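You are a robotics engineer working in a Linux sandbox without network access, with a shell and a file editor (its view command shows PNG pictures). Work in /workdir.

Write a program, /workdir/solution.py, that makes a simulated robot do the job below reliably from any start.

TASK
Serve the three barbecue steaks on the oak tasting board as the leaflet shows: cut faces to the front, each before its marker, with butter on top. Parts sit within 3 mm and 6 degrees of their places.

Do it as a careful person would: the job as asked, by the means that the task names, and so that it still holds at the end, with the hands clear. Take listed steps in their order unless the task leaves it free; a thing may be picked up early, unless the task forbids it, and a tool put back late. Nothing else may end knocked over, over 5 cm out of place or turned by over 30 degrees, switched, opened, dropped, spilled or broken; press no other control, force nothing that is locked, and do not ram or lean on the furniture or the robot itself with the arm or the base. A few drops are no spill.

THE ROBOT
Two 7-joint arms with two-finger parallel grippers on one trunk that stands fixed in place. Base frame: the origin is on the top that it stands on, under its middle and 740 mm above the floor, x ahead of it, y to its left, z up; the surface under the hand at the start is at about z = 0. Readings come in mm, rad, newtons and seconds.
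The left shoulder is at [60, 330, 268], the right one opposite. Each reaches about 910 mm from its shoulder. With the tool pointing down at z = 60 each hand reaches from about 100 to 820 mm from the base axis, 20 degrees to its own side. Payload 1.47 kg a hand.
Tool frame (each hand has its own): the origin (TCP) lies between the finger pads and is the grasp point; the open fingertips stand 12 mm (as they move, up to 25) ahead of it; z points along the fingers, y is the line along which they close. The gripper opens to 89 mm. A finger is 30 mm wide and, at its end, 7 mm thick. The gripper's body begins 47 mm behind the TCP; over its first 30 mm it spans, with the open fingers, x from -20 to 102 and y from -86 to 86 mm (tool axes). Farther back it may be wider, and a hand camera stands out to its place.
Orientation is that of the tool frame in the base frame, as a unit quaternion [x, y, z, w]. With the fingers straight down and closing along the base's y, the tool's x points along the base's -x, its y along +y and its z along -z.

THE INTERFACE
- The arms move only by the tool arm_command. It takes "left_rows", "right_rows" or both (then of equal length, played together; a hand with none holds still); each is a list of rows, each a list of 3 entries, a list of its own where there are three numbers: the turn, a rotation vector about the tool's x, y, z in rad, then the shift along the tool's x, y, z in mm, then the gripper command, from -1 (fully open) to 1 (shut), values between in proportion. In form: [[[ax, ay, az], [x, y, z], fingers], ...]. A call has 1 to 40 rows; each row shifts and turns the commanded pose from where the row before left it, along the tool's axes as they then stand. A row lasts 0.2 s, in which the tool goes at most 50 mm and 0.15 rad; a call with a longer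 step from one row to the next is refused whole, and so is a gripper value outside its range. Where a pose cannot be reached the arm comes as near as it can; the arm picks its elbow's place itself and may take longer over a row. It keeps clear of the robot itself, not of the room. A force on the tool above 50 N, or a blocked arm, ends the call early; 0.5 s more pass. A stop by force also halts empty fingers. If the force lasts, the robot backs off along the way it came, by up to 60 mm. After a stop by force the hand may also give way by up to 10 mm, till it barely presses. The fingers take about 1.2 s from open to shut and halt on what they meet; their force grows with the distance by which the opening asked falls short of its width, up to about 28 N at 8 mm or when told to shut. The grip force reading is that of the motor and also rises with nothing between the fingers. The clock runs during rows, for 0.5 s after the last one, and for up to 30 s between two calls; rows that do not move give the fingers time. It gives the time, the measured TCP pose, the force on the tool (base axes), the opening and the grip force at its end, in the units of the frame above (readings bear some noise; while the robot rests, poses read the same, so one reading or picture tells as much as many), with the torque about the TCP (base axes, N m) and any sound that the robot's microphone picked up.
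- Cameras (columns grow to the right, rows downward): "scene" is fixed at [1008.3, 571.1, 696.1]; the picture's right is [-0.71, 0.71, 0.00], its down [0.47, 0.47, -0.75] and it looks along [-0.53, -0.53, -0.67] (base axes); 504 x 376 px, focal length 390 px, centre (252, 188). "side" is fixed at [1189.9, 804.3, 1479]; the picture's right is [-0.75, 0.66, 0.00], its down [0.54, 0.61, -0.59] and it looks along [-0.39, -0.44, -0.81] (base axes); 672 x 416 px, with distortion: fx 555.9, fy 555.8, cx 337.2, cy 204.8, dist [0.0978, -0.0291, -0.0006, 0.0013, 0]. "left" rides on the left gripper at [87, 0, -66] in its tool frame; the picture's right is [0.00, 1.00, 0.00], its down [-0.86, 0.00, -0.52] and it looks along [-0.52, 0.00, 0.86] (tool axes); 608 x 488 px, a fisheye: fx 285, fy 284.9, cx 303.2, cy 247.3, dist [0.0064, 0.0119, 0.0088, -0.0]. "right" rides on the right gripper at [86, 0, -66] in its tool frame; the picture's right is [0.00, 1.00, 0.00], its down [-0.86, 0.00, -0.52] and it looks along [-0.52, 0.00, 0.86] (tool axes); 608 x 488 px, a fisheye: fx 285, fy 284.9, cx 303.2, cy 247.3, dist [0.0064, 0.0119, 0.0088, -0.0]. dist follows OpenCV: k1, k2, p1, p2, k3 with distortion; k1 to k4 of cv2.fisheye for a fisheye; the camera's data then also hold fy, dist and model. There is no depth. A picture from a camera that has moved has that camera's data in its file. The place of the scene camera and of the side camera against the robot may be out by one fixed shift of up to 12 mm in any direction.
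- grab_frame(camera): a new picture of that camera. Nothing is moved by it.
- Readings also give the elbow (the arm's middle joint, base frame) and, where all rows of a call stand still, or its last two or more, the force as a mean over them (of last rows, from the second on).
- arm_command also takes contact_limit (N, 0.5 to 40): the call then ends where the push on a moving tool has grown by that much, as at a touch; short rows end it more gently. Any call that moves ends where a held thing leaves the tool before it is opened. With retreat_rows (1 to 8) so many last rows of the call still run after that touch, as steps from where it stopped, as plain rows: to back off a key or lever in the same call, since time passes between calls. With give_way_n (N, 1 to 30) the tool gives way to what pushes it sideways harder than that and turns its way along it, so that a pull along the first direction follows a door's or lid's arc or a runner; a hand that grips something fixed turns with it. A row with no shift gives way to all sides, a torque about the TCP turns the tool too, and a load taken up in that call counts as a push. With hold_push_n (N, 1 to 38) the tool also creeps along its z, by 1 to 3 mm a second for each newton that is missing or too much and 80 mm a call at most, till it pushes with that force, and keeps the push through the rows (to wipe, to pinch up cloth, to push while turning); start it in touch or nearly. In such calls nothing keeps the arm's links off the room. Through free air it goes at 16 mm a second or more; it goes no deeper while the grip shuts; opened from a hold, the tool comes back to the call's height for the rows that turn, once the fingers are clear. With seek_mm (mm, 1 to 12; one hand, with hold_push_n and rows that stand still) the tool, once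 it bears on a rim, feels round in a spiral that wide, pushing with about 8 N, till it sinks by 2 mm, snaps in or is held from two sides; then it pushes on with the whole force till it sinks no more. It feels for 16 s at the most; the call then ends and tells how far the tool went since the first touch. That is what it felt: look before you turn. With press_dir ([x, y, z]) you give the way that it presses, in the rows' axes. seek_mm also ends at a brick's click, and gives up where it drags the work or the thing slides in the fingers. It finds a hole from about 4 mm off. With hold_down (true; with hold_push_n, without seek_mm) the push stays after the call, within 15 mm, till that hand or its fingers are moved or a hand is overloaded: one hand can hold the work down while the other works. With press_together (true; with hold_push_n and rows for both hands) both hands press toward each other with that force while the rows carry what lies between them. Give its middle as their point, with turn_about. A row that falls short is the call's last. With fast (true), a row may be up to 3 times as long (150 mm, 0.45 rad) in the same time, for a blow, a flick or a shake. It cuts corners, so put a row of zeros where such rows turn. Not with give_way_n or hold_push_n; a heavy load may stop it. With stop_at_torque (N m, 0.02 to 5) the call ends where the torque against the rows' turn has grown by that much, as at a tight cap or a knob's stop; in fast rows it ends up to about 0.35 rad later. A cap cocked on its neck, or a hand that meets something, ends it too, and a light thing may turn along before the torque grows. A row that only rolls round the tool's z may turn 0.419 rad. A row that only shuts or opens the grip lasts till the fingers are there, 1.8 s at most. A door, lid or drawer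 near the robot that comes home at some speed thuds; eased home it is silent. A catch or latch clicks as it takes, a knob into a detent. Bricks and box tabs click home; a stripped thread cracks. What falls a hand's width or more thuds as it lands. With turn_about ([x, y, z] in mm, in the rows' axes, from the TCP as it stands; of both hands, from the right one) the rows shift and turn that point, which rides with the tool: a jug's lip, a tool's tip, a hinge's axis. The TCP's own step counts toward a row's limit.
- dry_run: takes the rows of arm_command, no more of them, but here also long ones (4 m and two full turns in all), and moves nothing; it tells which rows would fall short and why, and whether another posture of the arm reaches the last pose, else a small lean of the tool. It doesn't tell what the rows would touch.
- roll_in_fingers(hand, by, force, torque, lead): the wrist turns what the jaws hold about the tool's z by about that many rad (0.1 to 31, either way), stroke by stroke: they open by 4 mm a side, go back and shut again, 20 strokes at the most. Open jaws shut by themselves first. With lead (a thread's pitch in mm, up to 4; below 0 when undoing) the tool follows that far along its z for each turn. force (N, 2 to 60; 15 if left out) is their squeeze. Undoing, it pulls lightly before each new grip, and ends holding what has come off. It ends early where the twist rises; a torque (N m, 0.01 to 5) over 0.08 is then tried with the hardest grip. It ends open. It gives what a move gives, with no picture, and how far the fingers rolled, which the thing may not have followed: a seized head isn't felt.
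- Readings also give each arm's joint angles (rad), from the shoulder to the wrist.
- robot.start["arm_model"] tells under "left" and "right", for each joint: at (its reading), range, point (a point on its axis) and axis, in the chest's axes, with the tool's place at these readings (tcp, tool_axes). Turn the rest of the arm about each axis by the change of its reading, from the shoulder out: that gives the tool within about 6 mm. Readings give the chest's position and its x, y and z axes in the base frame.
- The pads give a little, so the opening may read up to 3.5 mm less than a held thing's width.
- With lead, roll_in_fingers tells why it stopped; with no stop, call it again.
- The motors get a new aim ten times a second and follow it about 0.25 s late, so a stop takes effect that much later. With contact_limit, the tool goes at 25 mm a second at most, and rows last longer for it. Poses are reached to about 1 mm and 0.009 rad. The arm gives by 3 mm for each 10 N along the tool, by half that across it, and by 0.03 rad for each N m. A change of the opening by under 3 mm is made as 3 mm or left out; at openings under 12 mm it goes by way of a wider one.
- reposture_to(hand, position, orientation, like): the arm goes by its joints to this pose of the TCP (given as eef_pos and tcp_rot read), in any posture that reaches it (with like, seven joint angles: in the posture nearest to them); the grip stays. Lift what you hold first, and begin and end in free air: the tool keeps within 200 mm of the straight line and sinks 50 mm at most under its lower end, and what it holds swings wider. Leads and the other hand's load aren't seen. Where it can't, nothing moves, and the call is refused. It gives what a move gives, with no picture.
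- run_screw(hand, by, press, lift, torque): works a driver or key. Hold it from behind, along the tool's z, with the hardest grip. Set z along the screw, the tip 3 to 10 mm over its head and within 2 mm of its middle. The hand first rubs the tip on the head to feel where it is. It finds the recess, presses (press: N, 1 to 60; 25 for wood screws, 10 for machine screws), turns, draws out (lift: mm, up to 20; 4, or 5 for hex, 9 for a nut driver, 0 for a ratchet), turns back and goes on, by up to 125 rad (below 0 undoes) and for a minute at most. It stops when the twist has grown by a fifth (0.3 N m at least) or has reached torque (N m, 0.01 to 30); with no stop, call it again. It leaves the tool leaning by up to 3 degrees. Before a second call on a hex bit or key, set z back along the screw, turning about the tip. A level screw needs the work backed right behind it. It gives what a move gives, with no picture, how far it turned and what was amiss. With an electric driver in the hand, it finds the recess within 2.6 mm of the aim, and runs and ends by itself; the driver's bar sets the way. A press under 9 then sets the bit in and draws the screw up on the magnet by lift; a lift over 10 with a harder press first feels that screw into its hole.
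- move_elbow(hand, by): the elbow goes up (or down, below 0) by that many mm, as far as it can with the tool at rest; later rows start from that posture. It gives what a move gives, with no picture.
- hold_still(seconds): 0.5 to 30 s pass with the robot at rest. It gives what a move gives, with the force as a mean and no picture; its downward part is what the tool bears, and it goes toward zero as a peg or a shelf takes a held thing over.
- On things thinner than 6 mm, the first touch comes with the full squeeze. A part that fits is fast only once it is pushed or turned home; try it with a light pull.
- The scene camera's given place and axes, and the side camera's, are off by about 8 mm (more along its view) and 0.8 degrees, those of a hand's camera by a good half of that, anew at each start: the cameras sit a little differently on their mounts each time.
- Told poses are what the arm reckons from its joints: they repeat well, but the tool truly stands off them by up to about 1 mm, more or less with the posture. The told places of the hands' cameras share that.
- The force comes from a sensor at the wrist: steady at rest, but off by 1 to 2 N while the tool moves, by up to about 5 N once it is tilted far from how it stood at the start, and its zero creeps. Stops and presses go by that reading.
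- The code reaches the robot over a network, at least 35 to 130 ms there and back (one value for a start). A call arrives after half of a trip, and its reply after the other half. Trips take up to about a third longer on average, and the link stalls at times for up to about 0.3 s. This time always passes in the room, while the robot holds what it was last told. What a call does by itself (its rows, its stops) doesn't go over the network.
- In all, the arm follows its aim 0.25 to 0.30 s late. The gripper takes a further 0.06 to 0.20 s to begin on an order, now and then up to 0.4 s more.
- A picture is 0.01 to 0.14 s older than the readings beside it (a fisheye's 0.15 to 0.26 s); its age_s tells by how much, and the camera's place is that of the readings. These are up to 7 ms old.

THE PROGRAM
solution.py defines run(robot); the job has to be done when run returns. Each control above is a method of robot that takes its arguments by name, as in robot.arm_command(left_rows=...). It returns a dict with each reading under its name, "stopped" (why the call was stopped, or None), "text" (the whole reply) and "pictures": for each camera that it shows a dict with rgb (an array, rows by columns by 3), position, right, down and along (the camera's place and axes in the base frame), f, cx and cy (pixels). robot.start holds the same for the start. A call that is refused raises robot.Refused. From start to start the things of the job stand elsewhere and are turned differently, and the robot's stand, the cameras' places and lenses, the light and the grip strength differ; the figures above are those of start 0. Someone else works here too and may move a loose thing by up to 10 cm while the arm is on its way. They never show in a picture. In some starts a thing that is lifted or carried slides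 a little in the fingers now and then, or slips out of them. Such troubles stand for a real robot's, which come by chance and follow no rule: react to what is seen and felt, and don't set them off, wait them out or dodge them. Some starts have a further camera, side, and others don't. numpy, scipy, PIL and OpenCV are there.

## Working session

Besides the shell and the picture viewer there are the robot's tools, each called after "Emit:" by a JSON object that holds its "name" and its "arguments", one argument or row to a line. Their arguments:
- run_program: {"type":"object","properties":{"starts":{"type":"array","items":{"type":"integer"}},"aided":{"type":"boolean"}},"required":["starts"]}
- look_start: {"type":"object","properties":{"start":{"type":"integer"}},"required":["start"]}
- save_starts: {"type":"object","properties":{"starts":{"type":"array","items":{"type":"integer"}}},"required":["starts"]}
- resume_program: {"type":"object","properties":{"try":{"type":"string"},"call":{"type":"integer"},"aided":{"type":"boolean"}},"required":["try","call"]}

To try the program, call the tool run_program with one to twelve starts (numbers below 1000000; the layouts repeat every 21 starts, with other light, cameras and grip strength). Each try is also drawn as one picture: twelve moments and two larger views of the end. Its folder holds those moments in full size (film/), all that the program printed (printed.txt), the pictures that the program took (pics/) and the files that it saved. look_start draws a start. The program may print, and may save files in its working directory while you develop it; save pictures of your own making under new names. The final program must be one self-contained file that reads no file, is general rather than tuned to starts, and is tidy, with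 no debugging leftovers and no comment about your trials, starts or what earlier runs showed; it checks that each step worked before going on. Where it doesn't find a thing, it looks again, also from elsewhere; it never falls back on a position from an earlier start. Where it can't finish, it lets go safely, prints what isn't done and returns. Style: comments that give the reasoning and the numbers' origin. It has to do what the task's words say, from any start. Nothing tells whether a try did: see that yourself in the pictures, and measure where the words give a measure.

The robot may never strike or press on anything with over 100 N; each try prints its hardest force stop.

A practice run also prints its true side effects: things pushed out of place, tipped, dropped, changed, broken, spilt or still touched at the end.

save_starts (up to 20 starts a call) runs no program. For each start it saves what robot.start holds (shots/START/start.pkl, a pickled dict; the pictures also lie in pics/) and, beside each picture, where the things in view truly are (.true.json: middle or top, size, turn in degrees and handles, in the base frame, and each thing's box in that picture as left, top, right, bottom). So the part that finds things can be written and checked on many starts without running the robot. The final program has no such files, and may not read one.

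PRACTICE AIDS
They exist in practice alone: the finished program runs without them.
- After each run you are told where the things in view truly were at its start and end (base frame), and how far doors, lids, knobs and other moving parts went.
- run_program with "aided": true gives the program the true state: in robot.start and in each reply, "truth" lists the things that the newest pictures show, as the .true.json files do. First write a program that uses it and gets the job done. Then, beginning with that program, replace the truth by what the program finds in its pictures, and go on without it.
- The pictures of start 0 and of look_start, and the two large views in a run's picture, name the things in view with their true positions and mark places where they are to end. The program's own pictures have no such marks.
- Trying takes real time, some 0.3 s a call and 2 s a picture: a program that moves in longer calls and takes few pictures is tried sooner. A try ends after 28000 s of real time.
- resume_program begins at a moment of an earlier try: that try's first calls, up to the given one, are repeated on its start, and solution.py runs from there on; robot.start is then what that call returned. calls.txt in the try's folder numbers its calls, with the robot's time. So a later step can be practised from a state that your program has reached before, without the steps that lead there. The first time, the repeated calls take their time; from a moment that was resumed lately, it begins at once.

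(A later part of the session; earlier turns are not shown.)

```bash
cd /workdir && sed -n 1,420p solution.py
```

```text
"""Serve three steaks on the oak tasting board as its leaflet shows.

Every thing on the table has a small model of convex, coloured pieces. The hand cameras, calibrated on the board,
find the things by their colours and then fit the models' edges to the pictures. For each of the leaflet's places
the planner picks an arm and a grip that clear everything else, with a stop on a free spot if a part has to be
stood up or taken anew. Each part is looked at before it is taken, while it hangs over its place and after it is
let go; what is lost is looked for, and what sits wrongly is served again.

Lengths are in mm, forces in N. A pose is a 4 x 4 matrix, in the base frame unless said otherwise.
"""
import itertools
from functools import lru_cache
from math import atan2, ceil, cos, degrees, pi, radians, sin

import cv2
import numpy as np
from numpy.linalg import inv, norm
from scipy.ndimage import binary_opening, gaussian_filter, gaussian_filter1d, label, maximum_filter
from scipy.optimize import least_squares
from scipy.spatial import ConvexHull
from scipy.spatial.distance import cdist
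from scipy.spatial.transform import Rotation


class Trouble(Exception):
    """A step did not work out; the text says how."""


class Stuck(Trouble):
    """A step cannot work out as things lie now."""


# ---------------------------------------------------------------- poses

X, Y, Z = np.eye(3)


def shift(x=0.0, y=0.0, z=0.0):
    pose = np.eye(4)
    pose[:3, 3] = x, y, z
    return pose


def turn(vector):
    pose = np.eye(4)
    pose[:3, :3] = cv2.Rodrigues(np.array(vector, float))[0]
    return pose


def about(axis, angle):
    """A turn by an angle in degrees."""
    return turn(np.asarray(axis) * radians(angle))


def turn_of(pose):
    return Rotation.from_matrix(pose[:3, :3]).as_rotvec()


def moved(pose, points):
    return np.asarray(points) @ pose[:3, :3].T + pose[:3, 3]


def gap(a, b):
    """Distance and angle in degrees between two poses."""
    cosine = (np.sum(a[:3, :3] * b[:3, :3]) - 1) / 2
    return norm(a[:3, 3] - b[:3, 3]), degrees(np.arccos(np.clip(cosine, -1, 1)))


def between(a, b, share):
    step = inv(a) @ b
    return a @ shift(*step[:3, 3] * share) @ turn(turn_of(step) * share)


def swing(a, b):
    """The smallest turn, as a rotation vector, that takes direction a to direction b."""
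    axis = np.cross(a, b)
    return axis * atan2(norm(axis), a @ b) / max(norm(axis), 1e-9)


def lean(pose):
    """Degrees between a pose's z axis and the vertical."""
    return degrees(np.arccos(np.clip(pose[2, 2], -1, 1)))


def wrapped(angle):
    return (angle + pi) % (2 * pi) - pi


def unit(vectors):
    return vectors / np.maximum(norm(vectors, axis=-1, keepdims=True), 1e-9)


DOWN = np.diag([-1.0, 1.0, -1.0, 1.0])  # fingers down, closing along y, camera looking along +x


# ---------------------------------------------------------------- colours

# How each material looks to a hand camera that is balanced to show the table as (150, 150, 150): its spread in
# tone, then colours along the line from its shaded side to its lit or glossy one, sampled from such pictures.
PALETTE = {
    "unknown": (0.30, (30, 25, 20), (120, 90, 70), (230, 220, 210)),
    "floor": (0.04, (85, 66, 40), (135, 112, 78), (165, 150, 125)),
    "table": (0.025, (97, 89, 78), (151, 152, 152), (185, 189, 195)),
    "hand": (0.06, (20, 18, 14), (38, 35, 30), (60, 58, 55)),
    "oak": (0.04, (113, 80, 50), (192, 149, 104), (200, 167, 135)),
    "pine": (0.03, (129, 109, 81), (198, 177, 142), (229, 211, 182)),
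    "tray": (0.025, (160, 156, 148), (212, 214, 210), (250, 255, 255)),
    "paper": (0.04, (160, 156, 152), (205, 205, 205), (245, 245, 250)),
    "cloth": (0.07, (90, 30, 26), (150, 55, 55), (180, 90, 90)),
    "iron": (0.055, (12, 11, 9), (31, 31, 34), (54, 56, 63)),
    "crust": (0.075, (80, 42, 30), (101, 66, 54), (122, 104, 102)),
    "rare": (0.04, (130, 44, 41), (142, 57, 54), (142, 75, 68)),
    "medium": (0.03, (169, 101, 89), (184, 117, 105), (192, 133, 122)),
    "well": (0.025, (125, 100, 80), (140, 116, 97), (150, 128, 112)),
    "butter": (0.04, (150, 135, 73), (228, 228, 155), (232, 243, 195)),
    "red": (0.08, (95, 26, 18), (135, 50, 40), (185, 105, 95)),
    "pink": (0.04, (105, 58, 46), (138, 80, 70), (225, 152, 162)),
    "brown": (0.04, (57, 39, 22), (90, 70, 50), (136, 114, 100)),
    "green": (0.06, (58, 70, 54), (76, 96, 82), (100, 135, 132)),
    "barbecue": (0.06, (71, 32, 23), (78, 44, 36), (170, 168, 178)),
    "white": (0.035, (139, 120, 90), (185, 175, 160), (255, 255, 255)),
    "chili": (0.04, (165, 100, 66), (208, 121, 70), (222, 134, 78)),
    "orange": (0.06, (145, 66, 30), (165, 98, 68), (210, 160, 135)),
    "cream": (0.025, (190, 172, 152), (225, 217, 198), (245, 244, 232)),
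    "sauce": (0.055, (62, 35, 27), (59, 47, 44), (115, 113, 114)),
    "label": (0.07, (26, 46, 40), (41, 61, 54), (60, 88, 86)),
    "teal": (0.06, (36, 58, 52), (50, 88, 86), (75, 125, 130)),
    "walnut": (0.055, (54, 39, 30), (64, 53, 48), (90, 84, 82)),
    "bristle": (0.10, (103, 22, 13), (124, 35, 30), (160, 58, 55)),
    "handle": (0.035, (110, 86, 54), (140, 115, 78), (190, 165, 125)),
}
COLOUR = {name: index for index, name in enumerate(PALETTE)}
TONE_LOW, TONE_STEP, TONE_COUNT = map(np.array, ([-3, -0.9, -1.3], [0.125, 0.04, 0.04], [32, 64, 46]))
SHADE = np.array([-1, 0.1, -0.17])  # what shadow does to a tone: only the room's warm light is left


def tone(rgb):
    """Brightness, redness and blueness on log scales, so that a colour cast is the same shift for all."""
    return np.log((np.asarray(rgb, np.float32) + 6) / 156) @ np.float32([[1 / 3, 1, 0], [1 / 3, -1, -1], [1 / 3, 0, 1]])


def tone_cell(tones):
    cells = np.clip((tones - TONE_LOW) / TONE_STEP + 0.5, 0, TONE_COUNT - 1).astype(int)
    return np.ravel_multi_index(np.moveaxis(cells, -1, 0), TONE_COUNT)


def likelihoods():
    """For each material and cell of tone, the log of how likely the material is to look so."""
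    table = []
    for spread, *colours in PALETTE.values():
        a, b, c = tone(colours)
        line = np.vstack([np.linspace(a, b, 12), np.linspace(b, c, 12)])
        often = np.r_[np.linspace(0.5, 1.5, 12), np.linspace(1.5, 0.5, 12)] / len(line)
        counts = sum(np.bincount(tone_cell(line + depth * SHADE), share * often, TONE_COUNT.prod())
                     for depth, share in ((0, 0.62), (0.35, 0.2), (0.7, 0.12), (1.1, 0.06))).reshape(TONE_COUNT)
        width = np.array([min(0.12 + spread, 0.5), spread, spread]) / TONE_STEP
        table.append((0.85 * gaussian_filter(counts, width) + 0.15 * gaussian_filter(counts, 2 * width)).ravel())
    # Highlights, prints and blurred borders let any material look like anything now and then.
    return np.log(np.float32(table) + 0.1 * table[0] + 1e-6, dtype=np.float32)


LIKELY = likelihoods()
TYPICAL = tone([colours[2] for colours in PALETTE.values()])


# ---------------------------------------------------------------- shapes

class Solid:
    """A convex piece of one colour. A patch is only colour on another piece and has no outline to trust."""

    def __init__(self, colour, *outlines, patch=False):
        self.colour, self.patch = COLOUR[colour], patch
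        points = np.vstack(outlines)
        hull = ConvexHull(points)
        self.corners = points[hull.vertices]
        self.middle = (self.corners.min(0) + self.corners.max(0)) / 2
        self.radius = norm(self.corners - self.middle, axis=1).max()
        self.planes, plane_of = np.unique(hull.equations.round(5), axis=0, return_inverse=True)
        pairs = [(plane_of[i], plane_of[j], np.delete(hull.simplices[i], k))
                 for i, others in enumerate(hull.neighbors) for k, j in enumerate(others)
                 if plane_of[i] < plane_of[j]]
        self.sides = np.array([pair[:2] for pair in pairs])
        self.edges = points[np.array([pair[2] for pair in pairs])]
        self.triangles = points[hull.simplices]

    def outside(self, points):
        """About how far points lie outside; negative within."""
        return (points @ self.planes[:, :3].T + self.planes[:, 3]).max(-1)

    def entry(self, eye, rays):
        """How far along each unit ray the piece begins; infinite for a miss."""
        slope = rays @ self.planes[:, :3].T
        crossing = -(self.planes[:, :3] @ eye + self.planes[:, 3]) / np.where(slope == 0, 1e-12, slope)
        near = np.where(slope < 0, crossing, -np.inf).max(1)
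        far = np.where(slope >= 0, crossing, np.inf).min(1)
        return np.where((near < far) & (near > 0), near, np.inf)

    def outline(self, eye):
        """The edges between the faces that the eye sees and those that it does not."""
        seen = self.planes[:, :3] @ eye + self.planes[:, 3] > 0
        return self.edges[seen[self.sides[:, 0]] != seen[self.sides[:, 1]]]

    def creases(self, eye, up):
        """The sharp edges that the eye sees between a top and a wall, and for each the way down the wall."""
        normals = self.planes[self.sides, :3]
        seen = np.sum(normals * unit(eye - self.edges[:, :1]), axis=2).min(1) > 0.15
        rise = (normals[:, 0] - normals[:, 1]) @ up
        sharp = seen & (np.sum(normals[:, 0] * normals[:, 1], axis=1) < 0.3) & (abs(rise) > 0.6)
        return self.edges[sharp], ((normals[:, 1] - normals[:, 0]) * np.sign(rise)[:, None])[sharp]

    def skin(self, spacing):
        """Points spread evenly over the surface."""
        a, b, c = self.triangles.transpose(1, 0, 2)
        area = np.cumsum(norm(np.cross(b - a, c - a), axis=1) / 2)
        count = ceil(area[-1] / spacing ** 2)
        pick = np.searchsorted(area, (np.arange(count) + 0.5) / count * area[-1])
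        u, v = (np.arange(count) * np.array([[0.7549], [0.5698]]) + 0.5) % 1  # a low-discrepancy sequence
        u, v = np.where(u + v > 1, [1 - u, 1 - v], [u, v])
        return a[pick] + u[:, None] * (b - a)[pick] + v[:, None] * (c - a)[pick]


def circle(diameter, z, x=0, y=0):
    angles = np.arange(32) * pi / 16
    return np.c_[x + diameter / 2 * np.cos(angles), y + diameter / 2 * np.sin(angles), np.full(32, z)]


def oblong(width, length, z, radius=0, x=0, y=0):
    """A rectangle with rounded corners, anticlockwise."""
    arc = np.linspace(0, pi / 2, 5 if radius else 1)
    return np.array([[x + sx * (width / 2 - radius) + radius * cos(a + k * pi / 2),
                      y + sy * (length / 2 - radius) + radius * sin(a + k * pi / 2), z]
                     for k, (sx, sy) in enumerate([(1, 1), (-1, 1), (-1, -1), (1, -1)]) for a in arc])


def block(colour, xs, ys, zs, **options):
    return Solid(colour, list(itertools.product(xs, ys, zs)), **options)


def turned(colour, *rings, **options):
    """A round piece from (z, diameter) pairs."""
    return Solid(colour, *[circle(diameter, z) for z, diameter in rings], **options)


def plate(colour, thickness, *levels):
    """A flat upright piece from (z, width) pairs."""
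    return Solid(colour, *[oblong(width, thickness, z) for z, width in levels])


# Every shape has its origin in the middle of its foot, z up and its front toward -y. The sizes were
# measured by fitting these models to close pictures from the hand cameras.

def dish():
    return [Solid("iron", oblong(52.4, 86.2, 0, 4.5), oblong(56.1, 89.9, 1.2, 5.8), oblong(57.7, 91.5, 3.9, 5.8),
                  oblong(57.7, 91.5, 17.4, 5.8), oblong(56.6, 90.4, 17.9, 5.3))]


def steak(core):
    def section(y, width, top, slant=0):
        side = width / 2
        half = [(side - 6, 0), (side - 1.8, 1.8), (side, 6), (side, top - 6), (side - 1.8, top - 1.8), (side - 6, top)]
        return np.array([[sign * x, y + slant * z, z] for x, z in half for sign in (1, -1)])

    face = section(-36.2, 43.6, 28.2, 0.73)
    inner = face.mean(0) + (face - face.mean(0)) * 0.72
    return [Solid("crust", face, section(15, 43.6, 28.2), section(28.8, 37.4, 27.4), section(34.4, 27, 25.7),
                  section(36.2, 19, 22.8)),
            Solid(core, inner, inner - 0.2 * Y, patch=True)]


def butter():
    return [turned("butter", (0, 23.7), (12, 23.7))]


def marker(colour):
    return [plate(colour, 3.9, (36.5, 23.6), (39.6, 42.5), (42.6, 45.6), (60.8, 45.6), (63, 43.6), (64, 39.2)),
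            plate(colour, 3.9, (0, 19.8), (3, 23.6), (37, 23.6))]


def dip(cup, filling):
    return [turned(cup, (9.5, 36), (12.5, 43.8), (32, 43.8)), turned(cup, (0, 32.5), (1.8, 36), (9.5, 36)),
            turned(filling, (32, 36), (32.2, 36), patch=True)]


def bottle():
    return [Solid("sauce", oblong(47, 23, 0, 6), oblong(53, 29, 1.4, 8), oblong(55.4, 31.3, 4.7, 9),
                  oblong(55.4, 31.3, 87.8, 9), circle(21, 110)),
            turned("sauce", (110, 21), (117.4, 21)), turned("teal", (117.4, 25.1), (135.2, 25.1)),
            block("label", (-21, 21), (-15.8, 15.8), (22, 82), patch=True),
            block("orange", (-21, 21), (-15.9, 15.9), (40, 62), patch=True)]


def mill():
    return [turned("walnut", (0, 37.7), (1.8, 41.2), (19.8, 41.2), (44.6, 31.9)),
            turned("walnut", (44.6, 31.9), (73.1, 39.4), (76.6, 25.5)),
            turned("walnut", (76.6, 25.5), (82, 39.1), (96.3, 39.1), (101.5, 30), (104, 12)),
            turned("walnut", (104, 10), (111, 6))]


def brush():
    return [turned("bristle", (97, 14.7), (114, 22), (125.5, 22.3), (129, 16.8)),
            turned("white", (83, 14.7), (97, 14.7)), turned("handle", (0, 8.5), (1.8, 11.8), (83, 11.8))]


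def gripper(opening):
    """The hand in its tool frame, sized after the robot's description and the hand's own pictures: pads first,
    then links and body, last what its own camera never sees."""
    tip, inner = fingertip(opening), opening / 2
    pads, links = [], []
    for side in (1, -1):
        pads += [block("hand", (-15.5, 15.5), (side * inner, side * (inner + 7.5)), (tip - 9, tip)),
                 block("hand", (-15.5, 15.5), (side * inner, side * (inner + 14)), (tip - 46, tip - 8))]
        corners = [(inner, tip - 40), (inner + 18, tip - 38), (inner + 44, tip - 66), (inner + 44, tip - 80),
                   (40, -100), (0, -60), (inner, tip - 52)]
        links.append(Solid("hand", [(x, side * y, z) for x in (-17, 17) for y, z in corners]))
    body = Solid("hand", oblong(42, 104, -48), oblong(76, 104, -85), oblong(76, 90, -140))
    stalk = Solid("hand", oblong(30, 24, -85, x=85), oblong(30, 24, -145, x=25))
    return pads + links + [body, stalk, block("hand", (73, 113), (-20, 20), (-96, -56)),
                           block("hand", (-54, 0), (-25, 25), (-115, -72)), turned("hand", (-300, 100), (-140, 100))]


def fingertip(opening):
    """How far the fingertips stand ahead of the tool's origin. They swing on links, from 12 mm when open to 25."""
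    return np.sqrt(55 ** 2 - (opening / 2 - 9) ** 2) - 30


BOARD_TOP = 22
COLUMNS = (-122, -42, 38)
# Rims of the board's pockets, as they lie in its top; the front of the board is toward -y.
RIMS = [rim for x in COLUMNS for rim in (oblong(59.6, 93.6, BOARD_TOP, 0, x, 12),
                                         oblong(25.3, 5.3, BOARD_TOP, 0, x, 86), circle(37.7, BOARD_TOP, x, -74))]
RIMS += [oblong(57.7, 33.6, BOARD_TOP, 0, 124, 72), circle(43.6, BOARD_TOP, 124, 0), circle(13.6, BOARD_TOP, 124, -68)]


class Shape:
    """Convex pieces in one frame, with points on their common surface."""

    def __init__(self, solids, rims=()):
        self.solids, self.rims = solids, rims
        self.bulk = [solid for solid in solids if not solid.patch]
        self.corners = np.vstack([solid.corners for solid in self.bulk])
        self.low, self.high = self.corners.min(0), self.corners.max(0)
        self.middle = (self.low + self.high) / 2
        self.radius = norm(self.corners - self.middle, axis=1).max()
        self.spacing = max(2.5, self.radius / 7)
        self.skin, self.normals, self.colours = self.sample(self.spacing)

    def sample(self, spacing):
        """Points on the surface with their normals and colours."""
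        points = [solid.skin(spacing) for solid in self.bulk]
        normals = np.vstack([solid.planes[(p @ solid.planes[:, :3].T + solid.planes[:, 3]).argmax(1), :3]
                             for solid, p in zip(self.bulk, points)])
        colours = np.repeat([solid.colour for solid in self.bulk], [len(p) for p in points])
        points = np.vstack(points)
        for solid in self.solids:
            if solid.patch:
                colours[solid.outside(points) < 0.3] = solid.colour
        bare = self.outside(points + 0.2 * normals) > 0
        return points[bare], normals[bare], colours[bare]

    def outside(self, points):
        return np.min([solid.outside(points) for solid in self.bulk], axis=0)


UNSEEN, CLOSELY, FROM_ROUND = range(3)


class Thing:
    """A rigid thing and where it is believed to be."""

    def __init__(self, name, shape, pose=None):
        self.name, self.shape, self.pose = name, shape, pose
        self.checked = UNSEEN  # how well it has been looked at since it was last touched
        self.fallen = False  # it was missed since it was last put down, so it may lie in any way
        self.fumbles = 0  # tries to take it since it was last moved

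    @property
    def centre(self):
        return moved(self.pose, self.shape.middle)

    def outside(self, points):
        return self.shape.outside(moved(inv(self.pose), points))


@lru_cache(maxsize=None)
def hand_shape(opening, seen=False):
    return Shape(gripper(opening)[:7 if seen else None])


def slab(colour, outline, low, high):
    """A thing that is known only by its outline from above."""
    levels = [np.c_[outline[:, :2], np.full(len(outline), z)] for z in (low, high)]
    return Thing(colour, Shape([Solid(colour, *levels)]), np.eye(4))


def board():
    return [block("oak", (-165, 165), (-105, 105), (0, BOARD_TOP))]


def pine_tray():
    return [block("pine", (-119.4, 119.4), (-149.5, 149.5), (0, 8.8)),
            block("pine", (-110, 110), (103.3, 126.7), (8.8, 25))]


def white_tray():
    return [block("tray", (-119.4, 119.4), (-149.5, 149.5), (0, 8.8)), block("tray", (64, 96), (89, 121), (8.8, 35))]


def leaflet():
    return [Solid("paper", oblong(420, 2, 0), oblong(420, 2, 283, y=147))]


# Points along the leaflet's top edge and the upper halves of its sides.
LEAFLET_EDGES = np.vstack([np.linspace((-210, 147, 283), (210, 147, 283), 43)]
                          + [np.linspace((x, 73, 141), (x, 147, 283), 16) for x in (-210, 210)])


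# ---------------------------------------------------------------- pictures

COARSE = 3  # pictures are searched at a third of their resolution
```

```bash
cd /workdir && sed -n 1380,1740p solution.py
```

```text
        routes += [leg(picks, landing).plus(finish + (k > 0) / 2) for k, landing in enumerate(upright)]
        for attitude in kind.attitudes:
            if lean(attitude) > 60 and (lean(thing.pose) > 60 or not stands):
                lying, rest = at(spot, attitude), 0
                if goals:
                    onward = cheapest([leg(lying, goals)]
                                      + [leg(lying, landing).plus(finish + 0.5) for landing in upright])
                    rest = onward.cost + REGRIP
                    if rest < np.inf:
                        routes.append(before(onward))
                routes.append(leg(picks, lying).plus(rest + 3 * REGRIP))  # at a heading that may need yet another move
    if thing.fallen and cheapest(routes).cost == np.inf:
        # Set down just as it leans, it falls into one of its usual ways of lying, with room all round it.
        routes += [leg(picks, at(spot, shift(*-thing.pose[:3, 3]) @ thing.pose)).plus(50) for spot in spots]
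    return cheapest(routes)


def way_out(thing, others, arms):
    """How to slide a low part toward open ground with shut fingertips on its top: arm, tool pose and step, or None."""
    kind, around, (pads, rest) = thing.shape, Relief(others), hand_points(0)
    skin, size = moved(thing.pose, kind.skin), kind.high - kind.low
    spots = moved(thing.pose, kind.middle + np.c_[[0, 0.2, -0.2]] * size * (size == size.max()))
    spots[:, 2] = ground(spots, [thing])
    tools = []
    for pitch, spot, yaw, roll in itertools.product((0, 20, 40), spots, range(0, 360, 30), range(0, 360, 90)):
        attitude = about(Z, yaw) @ about(Y, pitch) @ about(Z, roll) @ DOWN
        tips = moved(attitude, pads)
        tools.append(shift(*spot - tips[tips[:, 2] < tips[:, 2].min() + 0.5].mean(0)) @ attitude)
    steps = np.vstack([circle(2 * length, 0)[::2] for length in (30, 60, 90)])
    rings = thing.centre + steps[:, None] + np.vstack([circle(2 * radius, 0) for radius in (30, 50, 70, 90)])
    crowding = np.clip(around.under(rings, 8) - skin[:, 2].min(), 0, 60).mean(1)
    on_table = ground(rings.reshape(-1, 3), others[:1]).reshape(len(steps), -1).min(1) > -1
    for step in steps[on_table][np.argsort(crowding[on_table])]:
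        way = np.array([shift(*share * step) for share in np.linspace(0, 1, 10)])
        room = around.room(way, skin, 0)
        for tool in tools if room.min() > min(room[0], 0) - 1.5 else ():
            if around.room(way @ tool, pads, 2).min() > 0.7 and around.room(way @ tool, rest, 8).min() > 5:
                for arm in sorted(arms, key=lambda arm: norm(arm.shoulder - thing.centre)):
                    if all(arm.reaches(end @ tool) for end in (shift(z=30), way[0], way[-1])) and not arm.shuns(tool):
                        return arm, tool, step
    return None


# ---------------------------------------------------------------- moving about and looking

def camera_at(place, yaw, pitch=0):
    """The tool pose that puts the camera at a place, looking down and along a heading."""
    return shift(*place) @ about(Z, yaw) @ about(Y, pitch) @ DOWN @ shift(*-MOUNT[:3, 3])


class Scout:
    """Knows what is where on the table, moves the arms clear of it, and looks to keep that knowledge true."""

    def __init__(self, robot, places):
        self.arms = [Arm(robot, side) for side in ("left", "right")]
        self.places = places
        self.things = [slab("table", oblong(1400, 1400, 0), -30, 0)]
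        self.lost = [Thing(kind.name, kind) for kind in [LEAFLET, *TRAYS] + [place.kind for place in places]]
        self.board = None

    def others(self, *things):
        return [other for other in self.things if other not in things]

    def parts(self):
        """The parts that are known and not in a hand."""
        return [thing for thing in self.others(*[arm.load for arm in self.arms]) if thing.shape in GRIPS]

    def on_board(self, thing):
        return bool(np.all(abs(moved(inv(self.board.pose), thing.centre)[:2]) < BOARD.high[:2]))

    def nearer_arm(self, place):
        return self.arms[int(place[1] < 0)]

    def obstacles(self, arm):
        """A lost thing may still be about where it was."""
        return Relief(self.others(arm.load) + [thing for thing in self.lost if thing.pose is not None])

    @staticmethod
    def outline(arm):
        """Points on the hand, as it is and as it is told to open, and on what it holds; in the tool's frame."""
        load = [moved(arm.held, arm.load.shape.skin)] if arm.load else []
        return np.vstack([*hand_points(round(arm.opening)), *hand_points(round(arm.asked)), *load])

    @staticmethod
    def slack(arm):
        """About how far the load can slide down and still be in the fingers."""
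        tips = moved(arm.pose, hand_points(round(arm.opening))[0])[:, 2].min()
        return min(moved(arm.pose @ arm.held, arm.load.shape.corners)[:, 2].max() - tips, 34)

    def move(self, arm, goal):
        for other in self.arms:
            if other is not arm and gap(other.pose, other.home)[0] > 20:
                self.cross(other, other.home)
        self.cross(arm, goal)

    def cross(self, arm, goal, fine=False):
        """Goes up, across and down. A load is kept as low as the things on its way allow, so that it falls only a
        little if it slips; an empty hand arches over the tallest parts, which someone may have moved."""
        if not arm.reaches(goal):
            raise Trouble(f"the {arm.side} arm cannot reach {goal[:3, 3].round()}")
        way, points = arm.line(arm.aim, goal), self.outline(arm)
        margin, radius, pace = (2.5, 2, 6) if fine else (max(18, self.slack(arm)), 16, 30) if arm.load else (18, 16, 45)
        along = 10.0 * np.arange(len(way))
        way[:, 1, 3] -= arm.sign * np.maximum(arm.overhang(way) - abs(along[:, None] - along), 0).max(1) * (not fine)
        floor = np.minimum(1.5 * np.minimum(along, along[::-1]), 160) * (arm.load is None)
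        if any(thing.shape in TALL for thing in self.lost):
            floor = 160
        heights = way[:, 2, 3] + np.maximum(margin - self.obstacles(arm).room(way, points, radius), 0)
        if not fine:
            heights = np.maximum(heights, floor - (points @ way[:, 2, :3].T).min(0))
        # One smooth hump: no steeper than 45 degrees, and with no dips.
        heights = (heights - abs(along[:, None] - along)).max(1)
        way[:, 2, 3] = np.minimum(np.maximum.accumulate(heights), np.maximum.accumulate(heights[::-1])[::-1])
        legs = [arm.paced(leg, pace) for leg in ([arm.aim, way[0]], way, [way[-1], goal])]
        if fine:
            arm.fly(sum(legs, []))
        else:
            arm.travel(*legs)

    def viewpoint(self, arm, pose):
        """A pose to look from, as near to this one as the things and the arm's reach allow; or None."""
        relief, points = self.obstacles(arm), self.outline(arm)
        outward = unit((pose[:3, 3] - arm.shoulder) * [1, 1, 0])
        for slide in (0, 30, -30, 60, -60, 90, -90, -120, -150):
            there = shift(*slide * outward) @ pose
            there = shift(z=max(20 - relief.room(there[None], points, 16)[0], 0)) @ there
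            if arm.reaches(there, back=0.55):
                return there
        return None

    def look(self, arm, pose=None):
        if pose is not None:
            self.move(arm, pose)
        view = arm.picture()
        view.balance(self.things)
        return view

    def look_from(self, arm, poses):
        poses = [self.viewpoint(arm, pose) for pose in poses]
        return [self.look(arm, pose) for pose in poses if pose is not None]

    def look_over_side(self, arm, nudge=0):
        """Four views from all round the arm's half of the table, from above the leaflet's top."""
        arm.asked, side = OPEN, arm.sign
        return self.look_from(arm, [camera_at((x + nudge, (y - nudge) * side, 350), yaw * side) for x, y, yaw in
                                    ((500, 560, -90), (620, 430, 180), (480, 300, 180), (500, 220, 90))])

    def look_round(self, arm, place, height, turns, slant=10):
        """Views of a place, each from a turn of the wrist and a pitch in degrees, and so far off the vertical."""
        poses = []
        for yaw, pitch in turns:
            heading = arm.bearing(place) + arm.sign * radians(yaw)
            back = height * np.tan(radians(slant - pitch))
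            eye = place + [-back * cos(heading), -back * sin(heading), height]
            poses.append(camera_at(eye, degrees(heading), pitch))
        if not arm.load:
            arm.asked = OPEN
        return self.look_from(arm, poses)

    def look_over_board(self, arm):
        return self.look_round(arm, self.board.centre, 295, ((55, 0), (140, 15), (225, -15), (305, 0)))

    def survey(self):
        """Finds the table and the board, calibrates both cameras on the board, then finds all else."""
        for arm in self.arms:
            arm.glide(shift(z=max(0, 300 - arm.pose[2, 3])) @ arm.pose, 40)
            arm.reposture(arm.home, arm.posture(arm.home))
        views = []
        for nudge in (0, 30, 60):
            views += [view for arm in self.arms for view in self.look_over_side(arm, nudge)]
            for view in views:
                view.expect([])
            self.things = wide_area(views, "table", -30, 0, 0) or self.things[:1]
            self.arms[1].wall = -self.things[0].shape.low[1]  # the table's right end stands against a wall
            for self.board in search([BOARD], views, self.things):
                rounds = [(arm, self.look_over_board(arm)) for arm in self.arms[::-1]]
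                if all([calibrate(arm, some, self.board, self.things) for arm, some in rounds]):
                    views += [view for _, some in rounds for view in some]
                    self.things.append(self.board)
                    for view in views:
                        view.expect(self.things)
                    self.things += wide_area(views, "cloth", 0, 60, 18)
                    self.find(views)
                    return
        self.board = None
        raise Trouble("the board was not found")

    def seats(self, kind):
        """The poses in which a kind may rest in its places. A marker has play enough in its slot to lean."""
        leans = [shift(z=8) @ about(X, angle) @ shift(z=-8) for angle in ((0, -3, 3) if kind in MARKERS else (0,))]
        return [(self.board.pose @ place.pose @ rock, not place.on)
                for place in self.places if place.kind is kind for rock in leans]

    def find(self, views, region=EVERYWHERE):
        """Looks for all lost things in some views."""
        found = []
        fallen = any(thing.fallen for thing in self.lost)
        for new in search([thing.shape for thing in self.lost], views, self.things, region, fallen):
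            found.append(next(thing for thing in self.lost if thing.shape is new.shape))
            found[-1].pose = new.pose
            self.lost.remove(found[-1])
        self.things += found
        for thing in found:
            if thing.shape in GRIPS:
                refit(thing, best_views(views, thing.centre, 5), self.things, self.seats(thing.shape), (3, 2, 2))
            elif thing.shape is LEAFLET:
                for arm in self.arms:
                    arm.fence = moved(thing.pose, LEAFLET_EDGES)

    def lose(self, thing):
        thing.checked, thing.fallen = UNSEEN, True
        if thing in self.things:
            self.things.remove(thing)
            self.lost.append(thing)

    def look_again(self):
        """Looks for what is lost: first round where it was last, then over the whole table."""
        for thing in list(self.lost):
            if thing in self.lost and thing.pose is not None:
                place = thing.centre * [1, 1, 0]
                views = self.look_round(self.nearer_arm(place), place, 270, ((60, 0), (140, 10), (220, -15), (300, 0)))
                self.find(views, (place[:2] - 200, place[:2] + 200))
        if self.lost:
            nudge = RANDOM.uniform(0, 60)
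            self.find([view for arm in self.arms
                       for view in self.look_over_side(arm, nudge) + self.look_over_board(arm)])

    def see_board(self, arm, views):
        """Fits the board anew, with all that rides on it: the arms' errors vary from place to place, and the
        board slides under a push of some 8 N. False if it had to be looked for."""
        riders = [thing for thing in self.parts() if self.on_board(thing)]
        seen = Thing(BOARD.name, BOARD, self.board.pose)
        share = fit(seen, views, self.others(self.board), (3, 3, 0.7, 0.2, 0.2, 0.6), (10, 6, 4, 3, 2))
        if share < 0.35:
            found = search([BOARD], self.look_over_board(arm), self.others(self.board, *riders))
            if not found:
                raise Trouble("the board is not where it was")
            # Filled pockets no longer tell which way round it lies, but nobody turns it right round.
            ways = [spun(BOARD, found[0].pose, angle) for angle in (0, 180)]
            seen.pose = min(ways, key=lambda pose: gap(pose, self.board.pose)[1])
        change = seen.pose @ inv(self.board.pose)
        for thing in riders + [self.board]:
            thing.pose = change @ thing.pose
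        return share >= 0.35

    def close_poses(self, arm, thing, tool):
        """Two poses to see a part from: just above a pose of the tool, and with an upright hand to one side."""
        pads = hand_points(round(arm.asked))[0]
        rise = max(40, 14 - Relief([thing]).room(tool[None], pads, 16)[0])
        upright = shift(*tool[:3, 3]) @ turn(swing(tool[:3, 2], -Z)) @ shift(*-tool[:3, 3]) @ tool
        wishes = [upright @ shift(-back, side, -rise - 50) for back in (50, 0) for side in (85, -85)]
        asides = [(gap(wish, pose)[0] // 20, k, pose) for k, wish in enumerate(wishes)
                  if (pose := self.viewpoint(arm, wish)) is not None]
        return [shift(z=rise) @ tool] + [pose for _, _, pose in sorted(asides)[:1]]

    def examine(self, arm, thing, views):
        """Fits a part to close views, and gives it up for lost if they do not show it."""
        if not views or self.on_board(thing) and not self.see_board(arm, views):
            raise Trouble(f"the {thing.name} could not be checked")
        kind, others, seats = thing.shape, self.others(thing), self.seats(thing.shape)
        for view in views:
            view.expect(others)

        def mark(guess):
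            return refit(guess, views, others, seats) + 0.2 * odds(guess, views), guess

        # From afar, a small part's tilt can be taken wrongly, so it is also looked for afresh unless it clearly rests
        # in a seat. Where no pocket holds it, it may do so as far off as a dish leaves a steak room for.
        guesses = [mark(Thing(kind.name, kind, thing.pose))]
        seated = any(kind.off(guesses[0][1].pose, seat)[0] < (3 if pocket or lean(guesses[0][1].pose) > 2 else 7)
                     for seat, pocket in seats)
        if not (seated and guesses[0][0] > 0.5):
            region = thing.centre[:2] - 30, thing.centre[:2] + 30
            guesses += map(mark, search([kind], views, others, region, thing.fallen or guesses[0][0] < 0.55))
        best, guess = max(guesses, key=lambda item: item[0])
        # Glossy parts mirror the board and the hand casts a shadow, so colours count only where they flatly disagree.
        if best < (0.25 if kind in TALL else 0.35) or min(odds(guess, [view]) for view in views) < -2:
            self.lose(thing)
            raise Trouble(f"the {thing.name} is not where it was")
        thing.pose, thing.checked = guess.pose, max(thing.checked, CLOSELY)
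        if kind is BUTTER:
            turn_flecks_up(thing, views)

    def examine_from_round(self, thing):
        """A close look at a part from three sides, low enough to see an upright face."""
        arm = self.nearer_arm(thing.centre)
        self.examine(arm, thing, self.look_round(arm, thing.centre, 150, ((70, 0), (180, 0), (290, 0)), slant=35))
        thing.checked = FROM_ROUND

    def compare(self, things, views, within):
        """Marks for a closer look those of some parts that are not seen within so many mm of where they were."""
        for thing in things:
            seen = Thing(thing.name, thing.shape, thing.pose)
            share = fit(seen, views, self.others(thing), (2, 2, 0.05, 0.01, 0.01, 3), (5, 3, 2))
            distance, angle = thing.shape.off(seen.pose, thing.pose)
            if share < 0.2 or distance > within or angle > 4:
                thing.checked = UNSEEN

    def review(self):
        """Looks over the board for parts that may have been disturbed."""
        arm = self.nearer_arm(self.board.centre)
        views = self.look_over_board(arm)
        if not self.see_board(arm, views):
            views = self.look_over_board(arm)
        self.compare(filter(self.on_board, self.parts()), views, 1.8)


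# ---------------------------------------------------------------- the job

class Place:
    """Where a part belongs on the board, the height of the rim that it has to pass, and what it lies on."""

    def __init__(self, kind, x, y, z, rim=BOARD_TOP, on=None):
        self.kind, self.pose, self.rim, self.on = kind, shift(x, y, z), rim, on
        # The task allows 3 mm and 6 degrees. Part of that is kept for the error of seeing, less where a pocket
        # leaves the part under a mm of play anyway.
        self.limits = (2.0, 4.5) if on else (2.6, 5.2)


def leaflet_places():
    """The leaflet's steps in their order. Its columns run from rare to well done, each with a marker behind
    and a dip in front; the butter sits in the middle of the steak's top, 5 mm behind that of the dish.
    The places are the middles of the pockets in RIMS, at the heights at which the parts rest in them."""
    dishes = [Place(DISH, x, 12, 15) for x in COLUMNS]
    steaks = [Place(kind, x, 12, 20, 33, on) for kind, x, on in zip(STEAKS, COLUMNS, dishes)]
    butter = [Place(BUTTER, x, 17, 48.5, 48.5, on) for x, on in zip(COLUMNS, steaks)]
    markers = [Place(kind, x, 86, 6) for kind, x in zip(MARKERS, COLUMNS)]
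    dips = [Place(kind, x, -74, 14) for kind, x in zip(DIPS, COLUMNS)]
    tools = [Place(BOTTLE, 124, 72, 8), Place(MILL, 124, 0, 8), Place(BRUSH, 124, -68, 0)]
    return dishes + steaks + butter + markers + dips + tools


class Cook(Scout):
    """Serves the places one by one."""

    def __init__(self, robot):
        super().__init__(robot, leaflet_places())
        self.troubles = Trouble, robot.Refused

    def nearest(self, place, within):
        """The part of the right kind that is so near to a place, or None."""
        goal = self.board.pose @ place.pose
        offs = {thing: place.kind.off(thing.pose, goal)[0] for thing in self.parts() if thing.shape is place.kind}
        return min((thing for thing in offs if offs[thing] < within), key=offs.get, default=None)

    def served(self, place):
        """The part that was seen to sit in a place, or None."""
        thing = self.board and self.nearest(place, place.limits[0])
        square = thing and place.kind.off(thing.pose, self.board.pose @ place.pose)[1] < place.limits[1]
        return thing if square and thing.checked else None

    # ------------------------------------------------------------ choosing what to move

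    def burden(self, thing, *ignored):
        """The topmost part that lies on a thing or in its room, or None."""
        points = moved(thing.pose, (thing.shape.skin - thing.shape.middle) * 0.85 + thing.shape.middle)
        above = [other for other in self.parts() if other not in (thing, *ignored)
                 and other.centre[2] > thing.pose[2, 3] and np.any(ground(points, [other]) > points[:, 2] + 2)]
        return max(above, key=lambda other: other.centre[2], default=None)

    def holds_on(self, thing, *ignored):
```

```bash
cd /workdir && sed -n 1741,2074p solution.py; grep -n "\.found\|\.weight" solution.py
```

```text
        return Holds(thing.shape, thing.shape.equivalents(thing.pose), self.others(thing, *ignored))

    def aside(self, thing):
        """A route that clears a part out of the way, or first what lies on it."""
        thing = self.burden(thing) or thing
        return detour(thing, self.holds_on(thing), self.others(thing), self.arms)

    def plan(self, place, favourite=None):
        """The next move toward serving a place. If there is none, a tall part that is already on the board may be
        what bars the hand, whose body stands out by 100 mm; then the nearest is taken off again."""
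        route = self.best_move(place, favourite)
        if route.cost < np.inf or route.thing.checked < FROM_ROUND or place.kind in TALL:
            return route
        ends = np.array([route.thing.centre, (self.board.pose @ place.pose)[:3, 3]])
        tall = {other: norm((ends - other.centre)[:, :2], axis=1).min()
                for other in self.parts() if other.shape in TALL and self.on_board(other)}
        return cheapest([route] + [self.aside(other).plus(tall[other]) for other in tall if tall[other] < 130])

    def best_move(self, place, favourite):
        """Straight to the place if that is easy, else by way of a free spot or after clearing something away."""
        kind, goal = place.kind, self.board.pose @ place.pose
        there, taken = self.nearest(place, 15), [self.nearest(other, 15) for other in self.places]
        spare = [there] if there else [thing for thing in self.parts() if thing.shape is kind and thing not in taken]
        if not spare:
            raise Stuck(f"no {kind.name} was found")
        beneath = [self.served(below) for below in (place.on, place.on and place.on.on) if below]
        stray = self.burden(Thing(kind.name, kind, goal), there, *beneath)
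        if stray:
            return self.aside(stray)
        direct, options = [], []
        for thing in spare:
            burden = self.burden(thing, *beneath)
            if burden:
                direct.append(self.aside(burden).plus(4))
            else:
                picks = self.holds_on(thing)
                goals = Holds(kind, kind.equivalents(goal), self.others(thing), lean_cost=1)
                direct.append(Route(thing, picks, goals, self.arms, place).plus(-1.5 * (thing is favourite)))
                options.append((thing, picks, goals))
        if cheapest(direct).cost < 6:  # a dearer route leans the hand by some 45 degrees or more
            return cheapest(direct)
        routes = direct
        for thing, picks, goals in options:
            routes.append(detour(thing, picks, self.others(thing), self.arms, goals, goal))
            # The bottle and the mill stand firmly anywhere, so they may make room for the hand; so may what fell.
            for other in self.parts():
                near = min(norm(other.centre - thing.centre), norm(other.centre - goal[:3, 3])) < 250
                if near and (other.shape in (BOTTLE, MILL) or other.fallen) and other not in (thing, *taken):
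                    rest = self.others(thing, other)
                    freed = self.holds_on(thing, other), Holds(kind, kind.equivalents(goal), rest, lean_cost=1)
                    then = Route(thing, *freed, self.arms).cost
                    if then == np.inf:
                        then = detour(thing, freed[0], rest, self.arms, freed[1], goal).cost
                    routes.append(self.aside(other).plus(then + REGRIP))
        return cheapest(routes)

    # ------------------------------------------------------------ handling

    def pick(self, route):
        """Takes a part that the hand is already over."""
        arm, grip, thing, tool = route.arm, route.grip, route.thing, route.start @ route.tool
        self.cross(arm, shift(z=arm.aim[2, 3] - tool[2, 3]) @ tool, fine=True)
        arm.trim(tool, np.zeros(3), 0.5)
        thing.checked, thing.fumbles = UNSEEN, thing.fumbles + 1
        if not arm.feel(arm.pose[2, 3] - tool[2, 3], 4, 5) and arm.pose[2, 3] > tool[2, 3] + 1.5:
            arm.rise(40)
            arm.shunned.append(tool)
            raise Trouble(f"the fingers met something on their way to the {thing.name}")
        arm.trim(tool, np.zeros(3), 0.4)
        # An edge of 4 mm leaves no room for errors in height, so the fingertips feel for what it lies on. They
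        # reach a mm farther as they close.
        if grip.thin and not arm.feel(5, 2, 0.6):
            arm.glide(shift(z=1) @ arm.aim, 5)
        arm.grip(grip.shut)
        if not grip.holds(arm.opening):
            self.let_go(arm, grip)
            arm.shunned.append(tool)
            raise Trouble(f"the fingers did not close on the {thing.name}")
        # The jaws have centred the part and turned its faces square to them.
        held = inv(arm.pose) @ route.start
        held = turn(swing(held[:3, :3] @ route.tool[:3, 1], Y)) @ held
        held[1, 3] -= moved(held, grip.centre)[1]
        arm.load, arm.held = thing, held

    @staticmethod
    def let_go(arm, grip):
        arm.load = None
        arm.grip(grip.wide)
        arm.rise(20)

    def sight(self, arm, grip, view, sideways):
        """Sees how far the part has slid along the jaws. It slides downward, so it can only be off sideways if it
        was turned over or pushed meanwhile; one view tells that less surely, and it has to fit clearly better."""
        thing, others = arm.load, self.others(arm.load)
        frame = arm.pose @ shift(*moved(arm.held, grip.centre))
        frame = frame @ turn(Y * atan2(-frame[2, 0], -frame[2, 2]))  # z as nearly downward as the jaws allow

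        def fitted(x, z, play, reaches, belief):
            guess = Thing(thing.name, thing.shape, frame @ shift(x, 0, z) @ inv(frame) @ thing.pose)
            return belief * fit(guess, [view], others, (play, 0.01, 4, 0.01, 0.01, 0.01), reaches, frame), guess.pose

        guesses = [fitted(0, 0, 0.01, (2.5, 2), 1)]
        guesses += [fitted(0, z, 0.01, (5, 3, 2), 0.9) for z in np.arange(2, self.slack(arm), 3)]
        if sideways:
            guesses += [fitted(x, z, 4, (8, 5, 3, 2), 0.75) for x in range(-12, 13, 6) for z in (0, 6, 12)]
        best = int(np.argmax([share for share, _ in guesses]))
        thing.pose = guesses[best][1]
        arm.held = inv(arm.pose) @ thing.pose

    def lower(self, arm, grip, goal, depth):
        """Lowers the held part to its goal, which lies so deep under a rim; gives the height that it is short of it."""
        def left():
            if not grip.holds(arm.opening):
                raise Trouble("the fingers have lost their hold")
            return arm.load.pose[2, 3] - goal[2, 3]

        tool = goal @ inv(arm.held)
        self.cross(arm, shift(z=max(left(), depth + 5)) @ tool, fine=True)
        if not arm.feel(left() - depth - 5, 4, 4) and left() > depth + 7:
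            return left()
        arm.trim(tool, arm.held[:3, 3], 0.25)
        # Soft food is brought to its height and no farther; anything else till it is felt to rest.
        arm.feel(left() + (0 if grip.soft else 10), 3, 1.5)
        # Feeling round would turn a marker that is held by its edges; it is tapped down beside its slot instead.
        for aside in (1.1, -1.1, 2.2, -2.2, 3.3, -3.3, 4.4, -4.4):
            if depth and grip.thin and left() > depth - 2:
                arm.rise(3)
                there = shift(*aside * goal[:3, 1] + (arm.aim[2, 3] - tool[2, 3]) * Z) @ tool
                arm.glide(there, 5)
                arm.trim(there, arm.held[:3, 3], 0.25)
                arm.feel(left() + 5, 2, 1)
        if depth and not grip.soft:
            # A firm push lets the rounded foot find its way; it stays under what would slide the board.
            if left() > 2:
                arm.feel(left() + 3, 7, 1)
            if depth / 2 < left() < depth + 3 and not grip.thin:
                arm.bear_down([arm.aim] * 3, 6, seek_mm=4)
        return left()

    def put(self, route, local, sideways):
        """Carries the held part to the route's goal, given in the board's frame if it is a place, and lets go."""
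        arm, grip, thing, place = route.arm, route.grip, route.thing, route.place
        depth = place.rim - place.pose[2, 3] if place else 0

        def goal():
            return self.board.pose @ local if place else route.goal

        for _ in range(3):
            # From a little way back, the part's foot is not seen against the rim that it has to enter.
            tool, height = goal() @ inv(arm.held), depth + max(15, self.slack(arm))
            hover = shift(*height * Z - 15 * unit(tool[:3, 0] * [1, 1, 0])) @ tool
            if not arm.reaches(hover) or self.obstacles(arm).room(hover[None], self.outline(arm), 8)[0] < 5:
                hover = shift(z=height + 10) @ tool
            view = self.look(arm, hover)
            if not grip.holds(arm.opening):
                raise Trouble("the fingers have lost their hold")
            before = arm.held
            self.sight(arm, grip, view, sideways)
            if (not place or self.see_board(arm, [view])) and gap(before, arm.held)[0] < 8:
                break
        # The corner of a leaning pad comes so near the steak under the butter that it could drag it as it opens.
        clear = 1.5 if place and thing.shape is BUTTER and lean(tool) < 170 else 0
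        # On a free spot, an early touch only shows a slide that the camera missed.
        if self.lower(arm, grip, shift(z=clear) @ goal(), depth) > (max(depth / 2, 3.5) if place else 15):
            raise Trouble(f"the {thing.name} did not go down to its place")
        tool = arm.aim
        thing.pose, thing.fallen, thing.fumbles = goal(), False, 0
        self.let_go(arm, grip)
        return tool

    def carry(self, route):
        """Brings the part that was just taken to its goal; failing that, it is set down where it came from."""
        arm, grip, thing = route.arm, route.grip, route.thing
        local, grasped = inv(self.board.pose) @ route.goal, arm.held
        turned_over = lean(route.goal @ inv(route.start)) > 45
        for attempt in range(5):
            try:
                arm.rise(20)
                if attempt < 3 and grip.holds(arm.opening):
                    arm.held = grasped  # a slide that was seen wrongly must not spoil the next attempt
                    return self.put(route, local, (turned_over, False, True)[attempt])
                self.move(arm, shift(z=60) @ route.start @ inv(arm.held))
                break
            except self.troubles as trouble:
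                arm.note(arm.robot.hold_still(seconds=0.5))
                if arm.opening < grip.shut + 0.6:
                    self.lose(thing)
                    self.let_go(arm, grip)
                    raise Trouble(f"the {thing.name} slipped out of the fingers") from trouble
                print(trouble)
        arm.feel(moved(thing.pose, thing.shape.corners)[:, 2].min(), 3, 3)
        self.let_go(arm, grip)
        arm.shunned.append(route.goal @ route.tool)
        raise Trouble(f"the {thing.name} was set down again")

    def straighten(self, route, tool):
        """A marker may tip against the side of its slot as it is let go; pinching it once more stands it up."""
        arm, grip, thing = route.arm, route.grip, route.thing
        arm.asked, thing.checked = grip.wide + 4, UNSEEN
        self.move(arm, shift(z=45) @ tool)
        arm.trim(tool, np.zeros(3), 0.5)
        if arm.feel(45, 4, 5):
            arm.trim(tool, np.zeros(3), 0.3)
            arm.grip(grip.shut)
            thing.pose = self.board.pose @ route.place.pose
        self.let_go(arm, grip)

    def slide_out(self, thing):
        """The last resort for a part that has come to lie where no grip gets at it; False if it is no use either."""
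        low = np.ptp(moved(thing.pose, thing.shape.corners)[:, 2]) < 60
        loose = lean(thing.pose) > 60 or thing.fallen and thing.shape not in DIPS
        way = low and loose and way_out(thing, self.others(thing), self.arms)
        if not way:
            return False
        arm, tool, step = way
        arm.asked, thing.checked, thing.fumbles = 0, UNSEEN, 0
        arm.shunned.append(tool)
        self.move(arm, shift(z=30) @ tool)
        if not arm.feel(45, 2, 2):
            # The pads cling to a part better than the table does, if they press a good deal harder than it weighs.
            arm.bear_down(arm.paced([arm.aim, shift(*step) @ arm.aim], 4), 4 if GRIPS[thing.shape][0].soft else 8)
            thing.pose = shift(*step) @ thing.pose
        arm.rise(30)
        return True

    def step(self, place, last_turn):
        """One move toward serving a place: look closely, plan again with what was seen, take, put and check."""
        doubtful = self.nearest(place, 15)
        if doubtful and not doubtful.checked:
            return self.examine_from_round(doubtful)
        route, seen = self.plan(place), None
        for looks in range(5):
            if route.cost == np.inf:
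                if route.thing.checked < FROM_ROUND:  # it may only have been seen wrongly
                    return self.examine_from_round(route.thing)
                if last_turn and self.slide_out(route.thing):
                    return None
                route.thing.checked = CLOSELY  # so its next turn begins with another look
                raise Stuck(f"there is no way to move the {route.thing.name}")
            arm, thing, tool = route.arm, route.thing, route.start @ route.tool
            if seen and seen[:3] == (arm, thing, route.grip) and np.all(np.less(gap(seen[3], tool), (12, 35))):
                break
            if seen and seen[:2] == (arm, thing) and looks > 1:  # the plan only wavers between equally good grips
                arm.asked = route.grip.wide
                self.move(arm, self.close_poses(arm, thing, tool)[0])
                break
            if thing.shape is BUTTER and lean(thing.pose) > 60 and not thing.checked:
                self.examine_from_round(thing)
            else:
                arm.asked = route.grip.wide
                self.examine(arm, thing, [self.look(arm, pose) for pose in self.close_poses(arm, thing, tool)[::-1]])
                seen = arm, thing, route.grip, tool
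            if self.served(place):
                return None
            route = self.plan(place, thing)
        else:
            raise Trouble(f"the views of the {route.thing.name} do not agree")
        if thing.fumbles > 3 and self.slide_out(thing):
            return None
        self.pick(route)
        tool = self.carry(route)
        for retries in (3, 2, 1, 0):
            views = [self.look(arm, pose) for pose in self.close_poses(arm, thing, tool)]
            self.examine(arm, thing, views)
            if route.place and thing.shape is BUTTER:  # nothing holds the steak under it in place
                self.compare([other for other in self.parts() if other.shape is place.on.kind], views, 1.2)
            slotted = thing.shape in MARKERS and self.nearest(place, 4) is thing and not route.grip.thin
            if not (retries and slotted and lean(thing.pose) > 3):
                return None
            self.straighten(route, tool)

    def due(self, place):
        """Whether a place is still to be served and what lies under it is there."""
        return not self.served(place) and (place.on is None or self.served(place.on) is not None)

    def serve(self, place, last_turn):
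        """Several moves may go to one place, since a part may have to be turned over or something cleared away."""
        sought, troubles = [thing for thing in self.lost if thing.shape is not place.kind], 0
        for _ in range(12):
            if not self.due(place) or troubles > 4:
                return
            try:
                if any(thing not in sought for thing in self.lost):
                    self.look_again()
                    sought = list(self.lost)
                    self.review()  # what fell may have struck something
                else:
                    self.step(place, last_turn)
            except self.troubles as trouble:
                print(trouble)
                troubles += 5 if isinstance(trouble, Stuck) else 1

    def serve_all(self, places):
        """Always works on the earliest of the leaflet's steps, which have three places each. A part that is stuck
        may be freed by serving the others of its step, so it gets a second turn after them."""
        failures = dict.fromkeys(places, 0)
        for _ in range(3 * len(places)):
            waiting = [(k // 3, failures[place], k) for k, place in enumerate(places)
                       if self.due(place) and failures[place] < 2]
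            if not waiting:
                return
            place = places[min(waiting)[2]]
            self.serve(place, failures[place] > 0)
            failures[place] += self.due(place)

    def complete(self, places):
        """Serves some places, and goes over them again till a look over the whole board finds nothing amiss."""
        for _ in range(4):
            if self.lost:
                self.look_again()
            self.serve_all(places)
            self.review()
            if all(map(self.served, places)):
                return

    def work(self):
        try:
            self.survey()
            # The tall parts bar the hand from their neighbours, so all else is made sure of before they go on.
            self.complete([place for place in self.places if place.kind not in TALL])
            self.complete(self.places)
        except self.troubles as trouble:
            print(trouble)
        for arm in self.arms:
            try:
                self.cross(arm, arm.home)
            except self.troubles as trouble:
                print(trouble)
        undone = [place.kind.name for place in self.places if not self.served(place)]
        print("Not in place: " + ", ".join(undone) if undone else "All parts are in their places.")


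def run(robot):
    Cook(robot).work()
592:        self.found = (offsets[best] + 0.25 * np.clip((a - c) / np.minimum(a - 2 * b + c, -1e-6), -2, 2)) / self.scale
593:        self.weight = np.clip((b * peak[rows, best] - 3) / 10, 0, 1) * fitting[rows, best]
```

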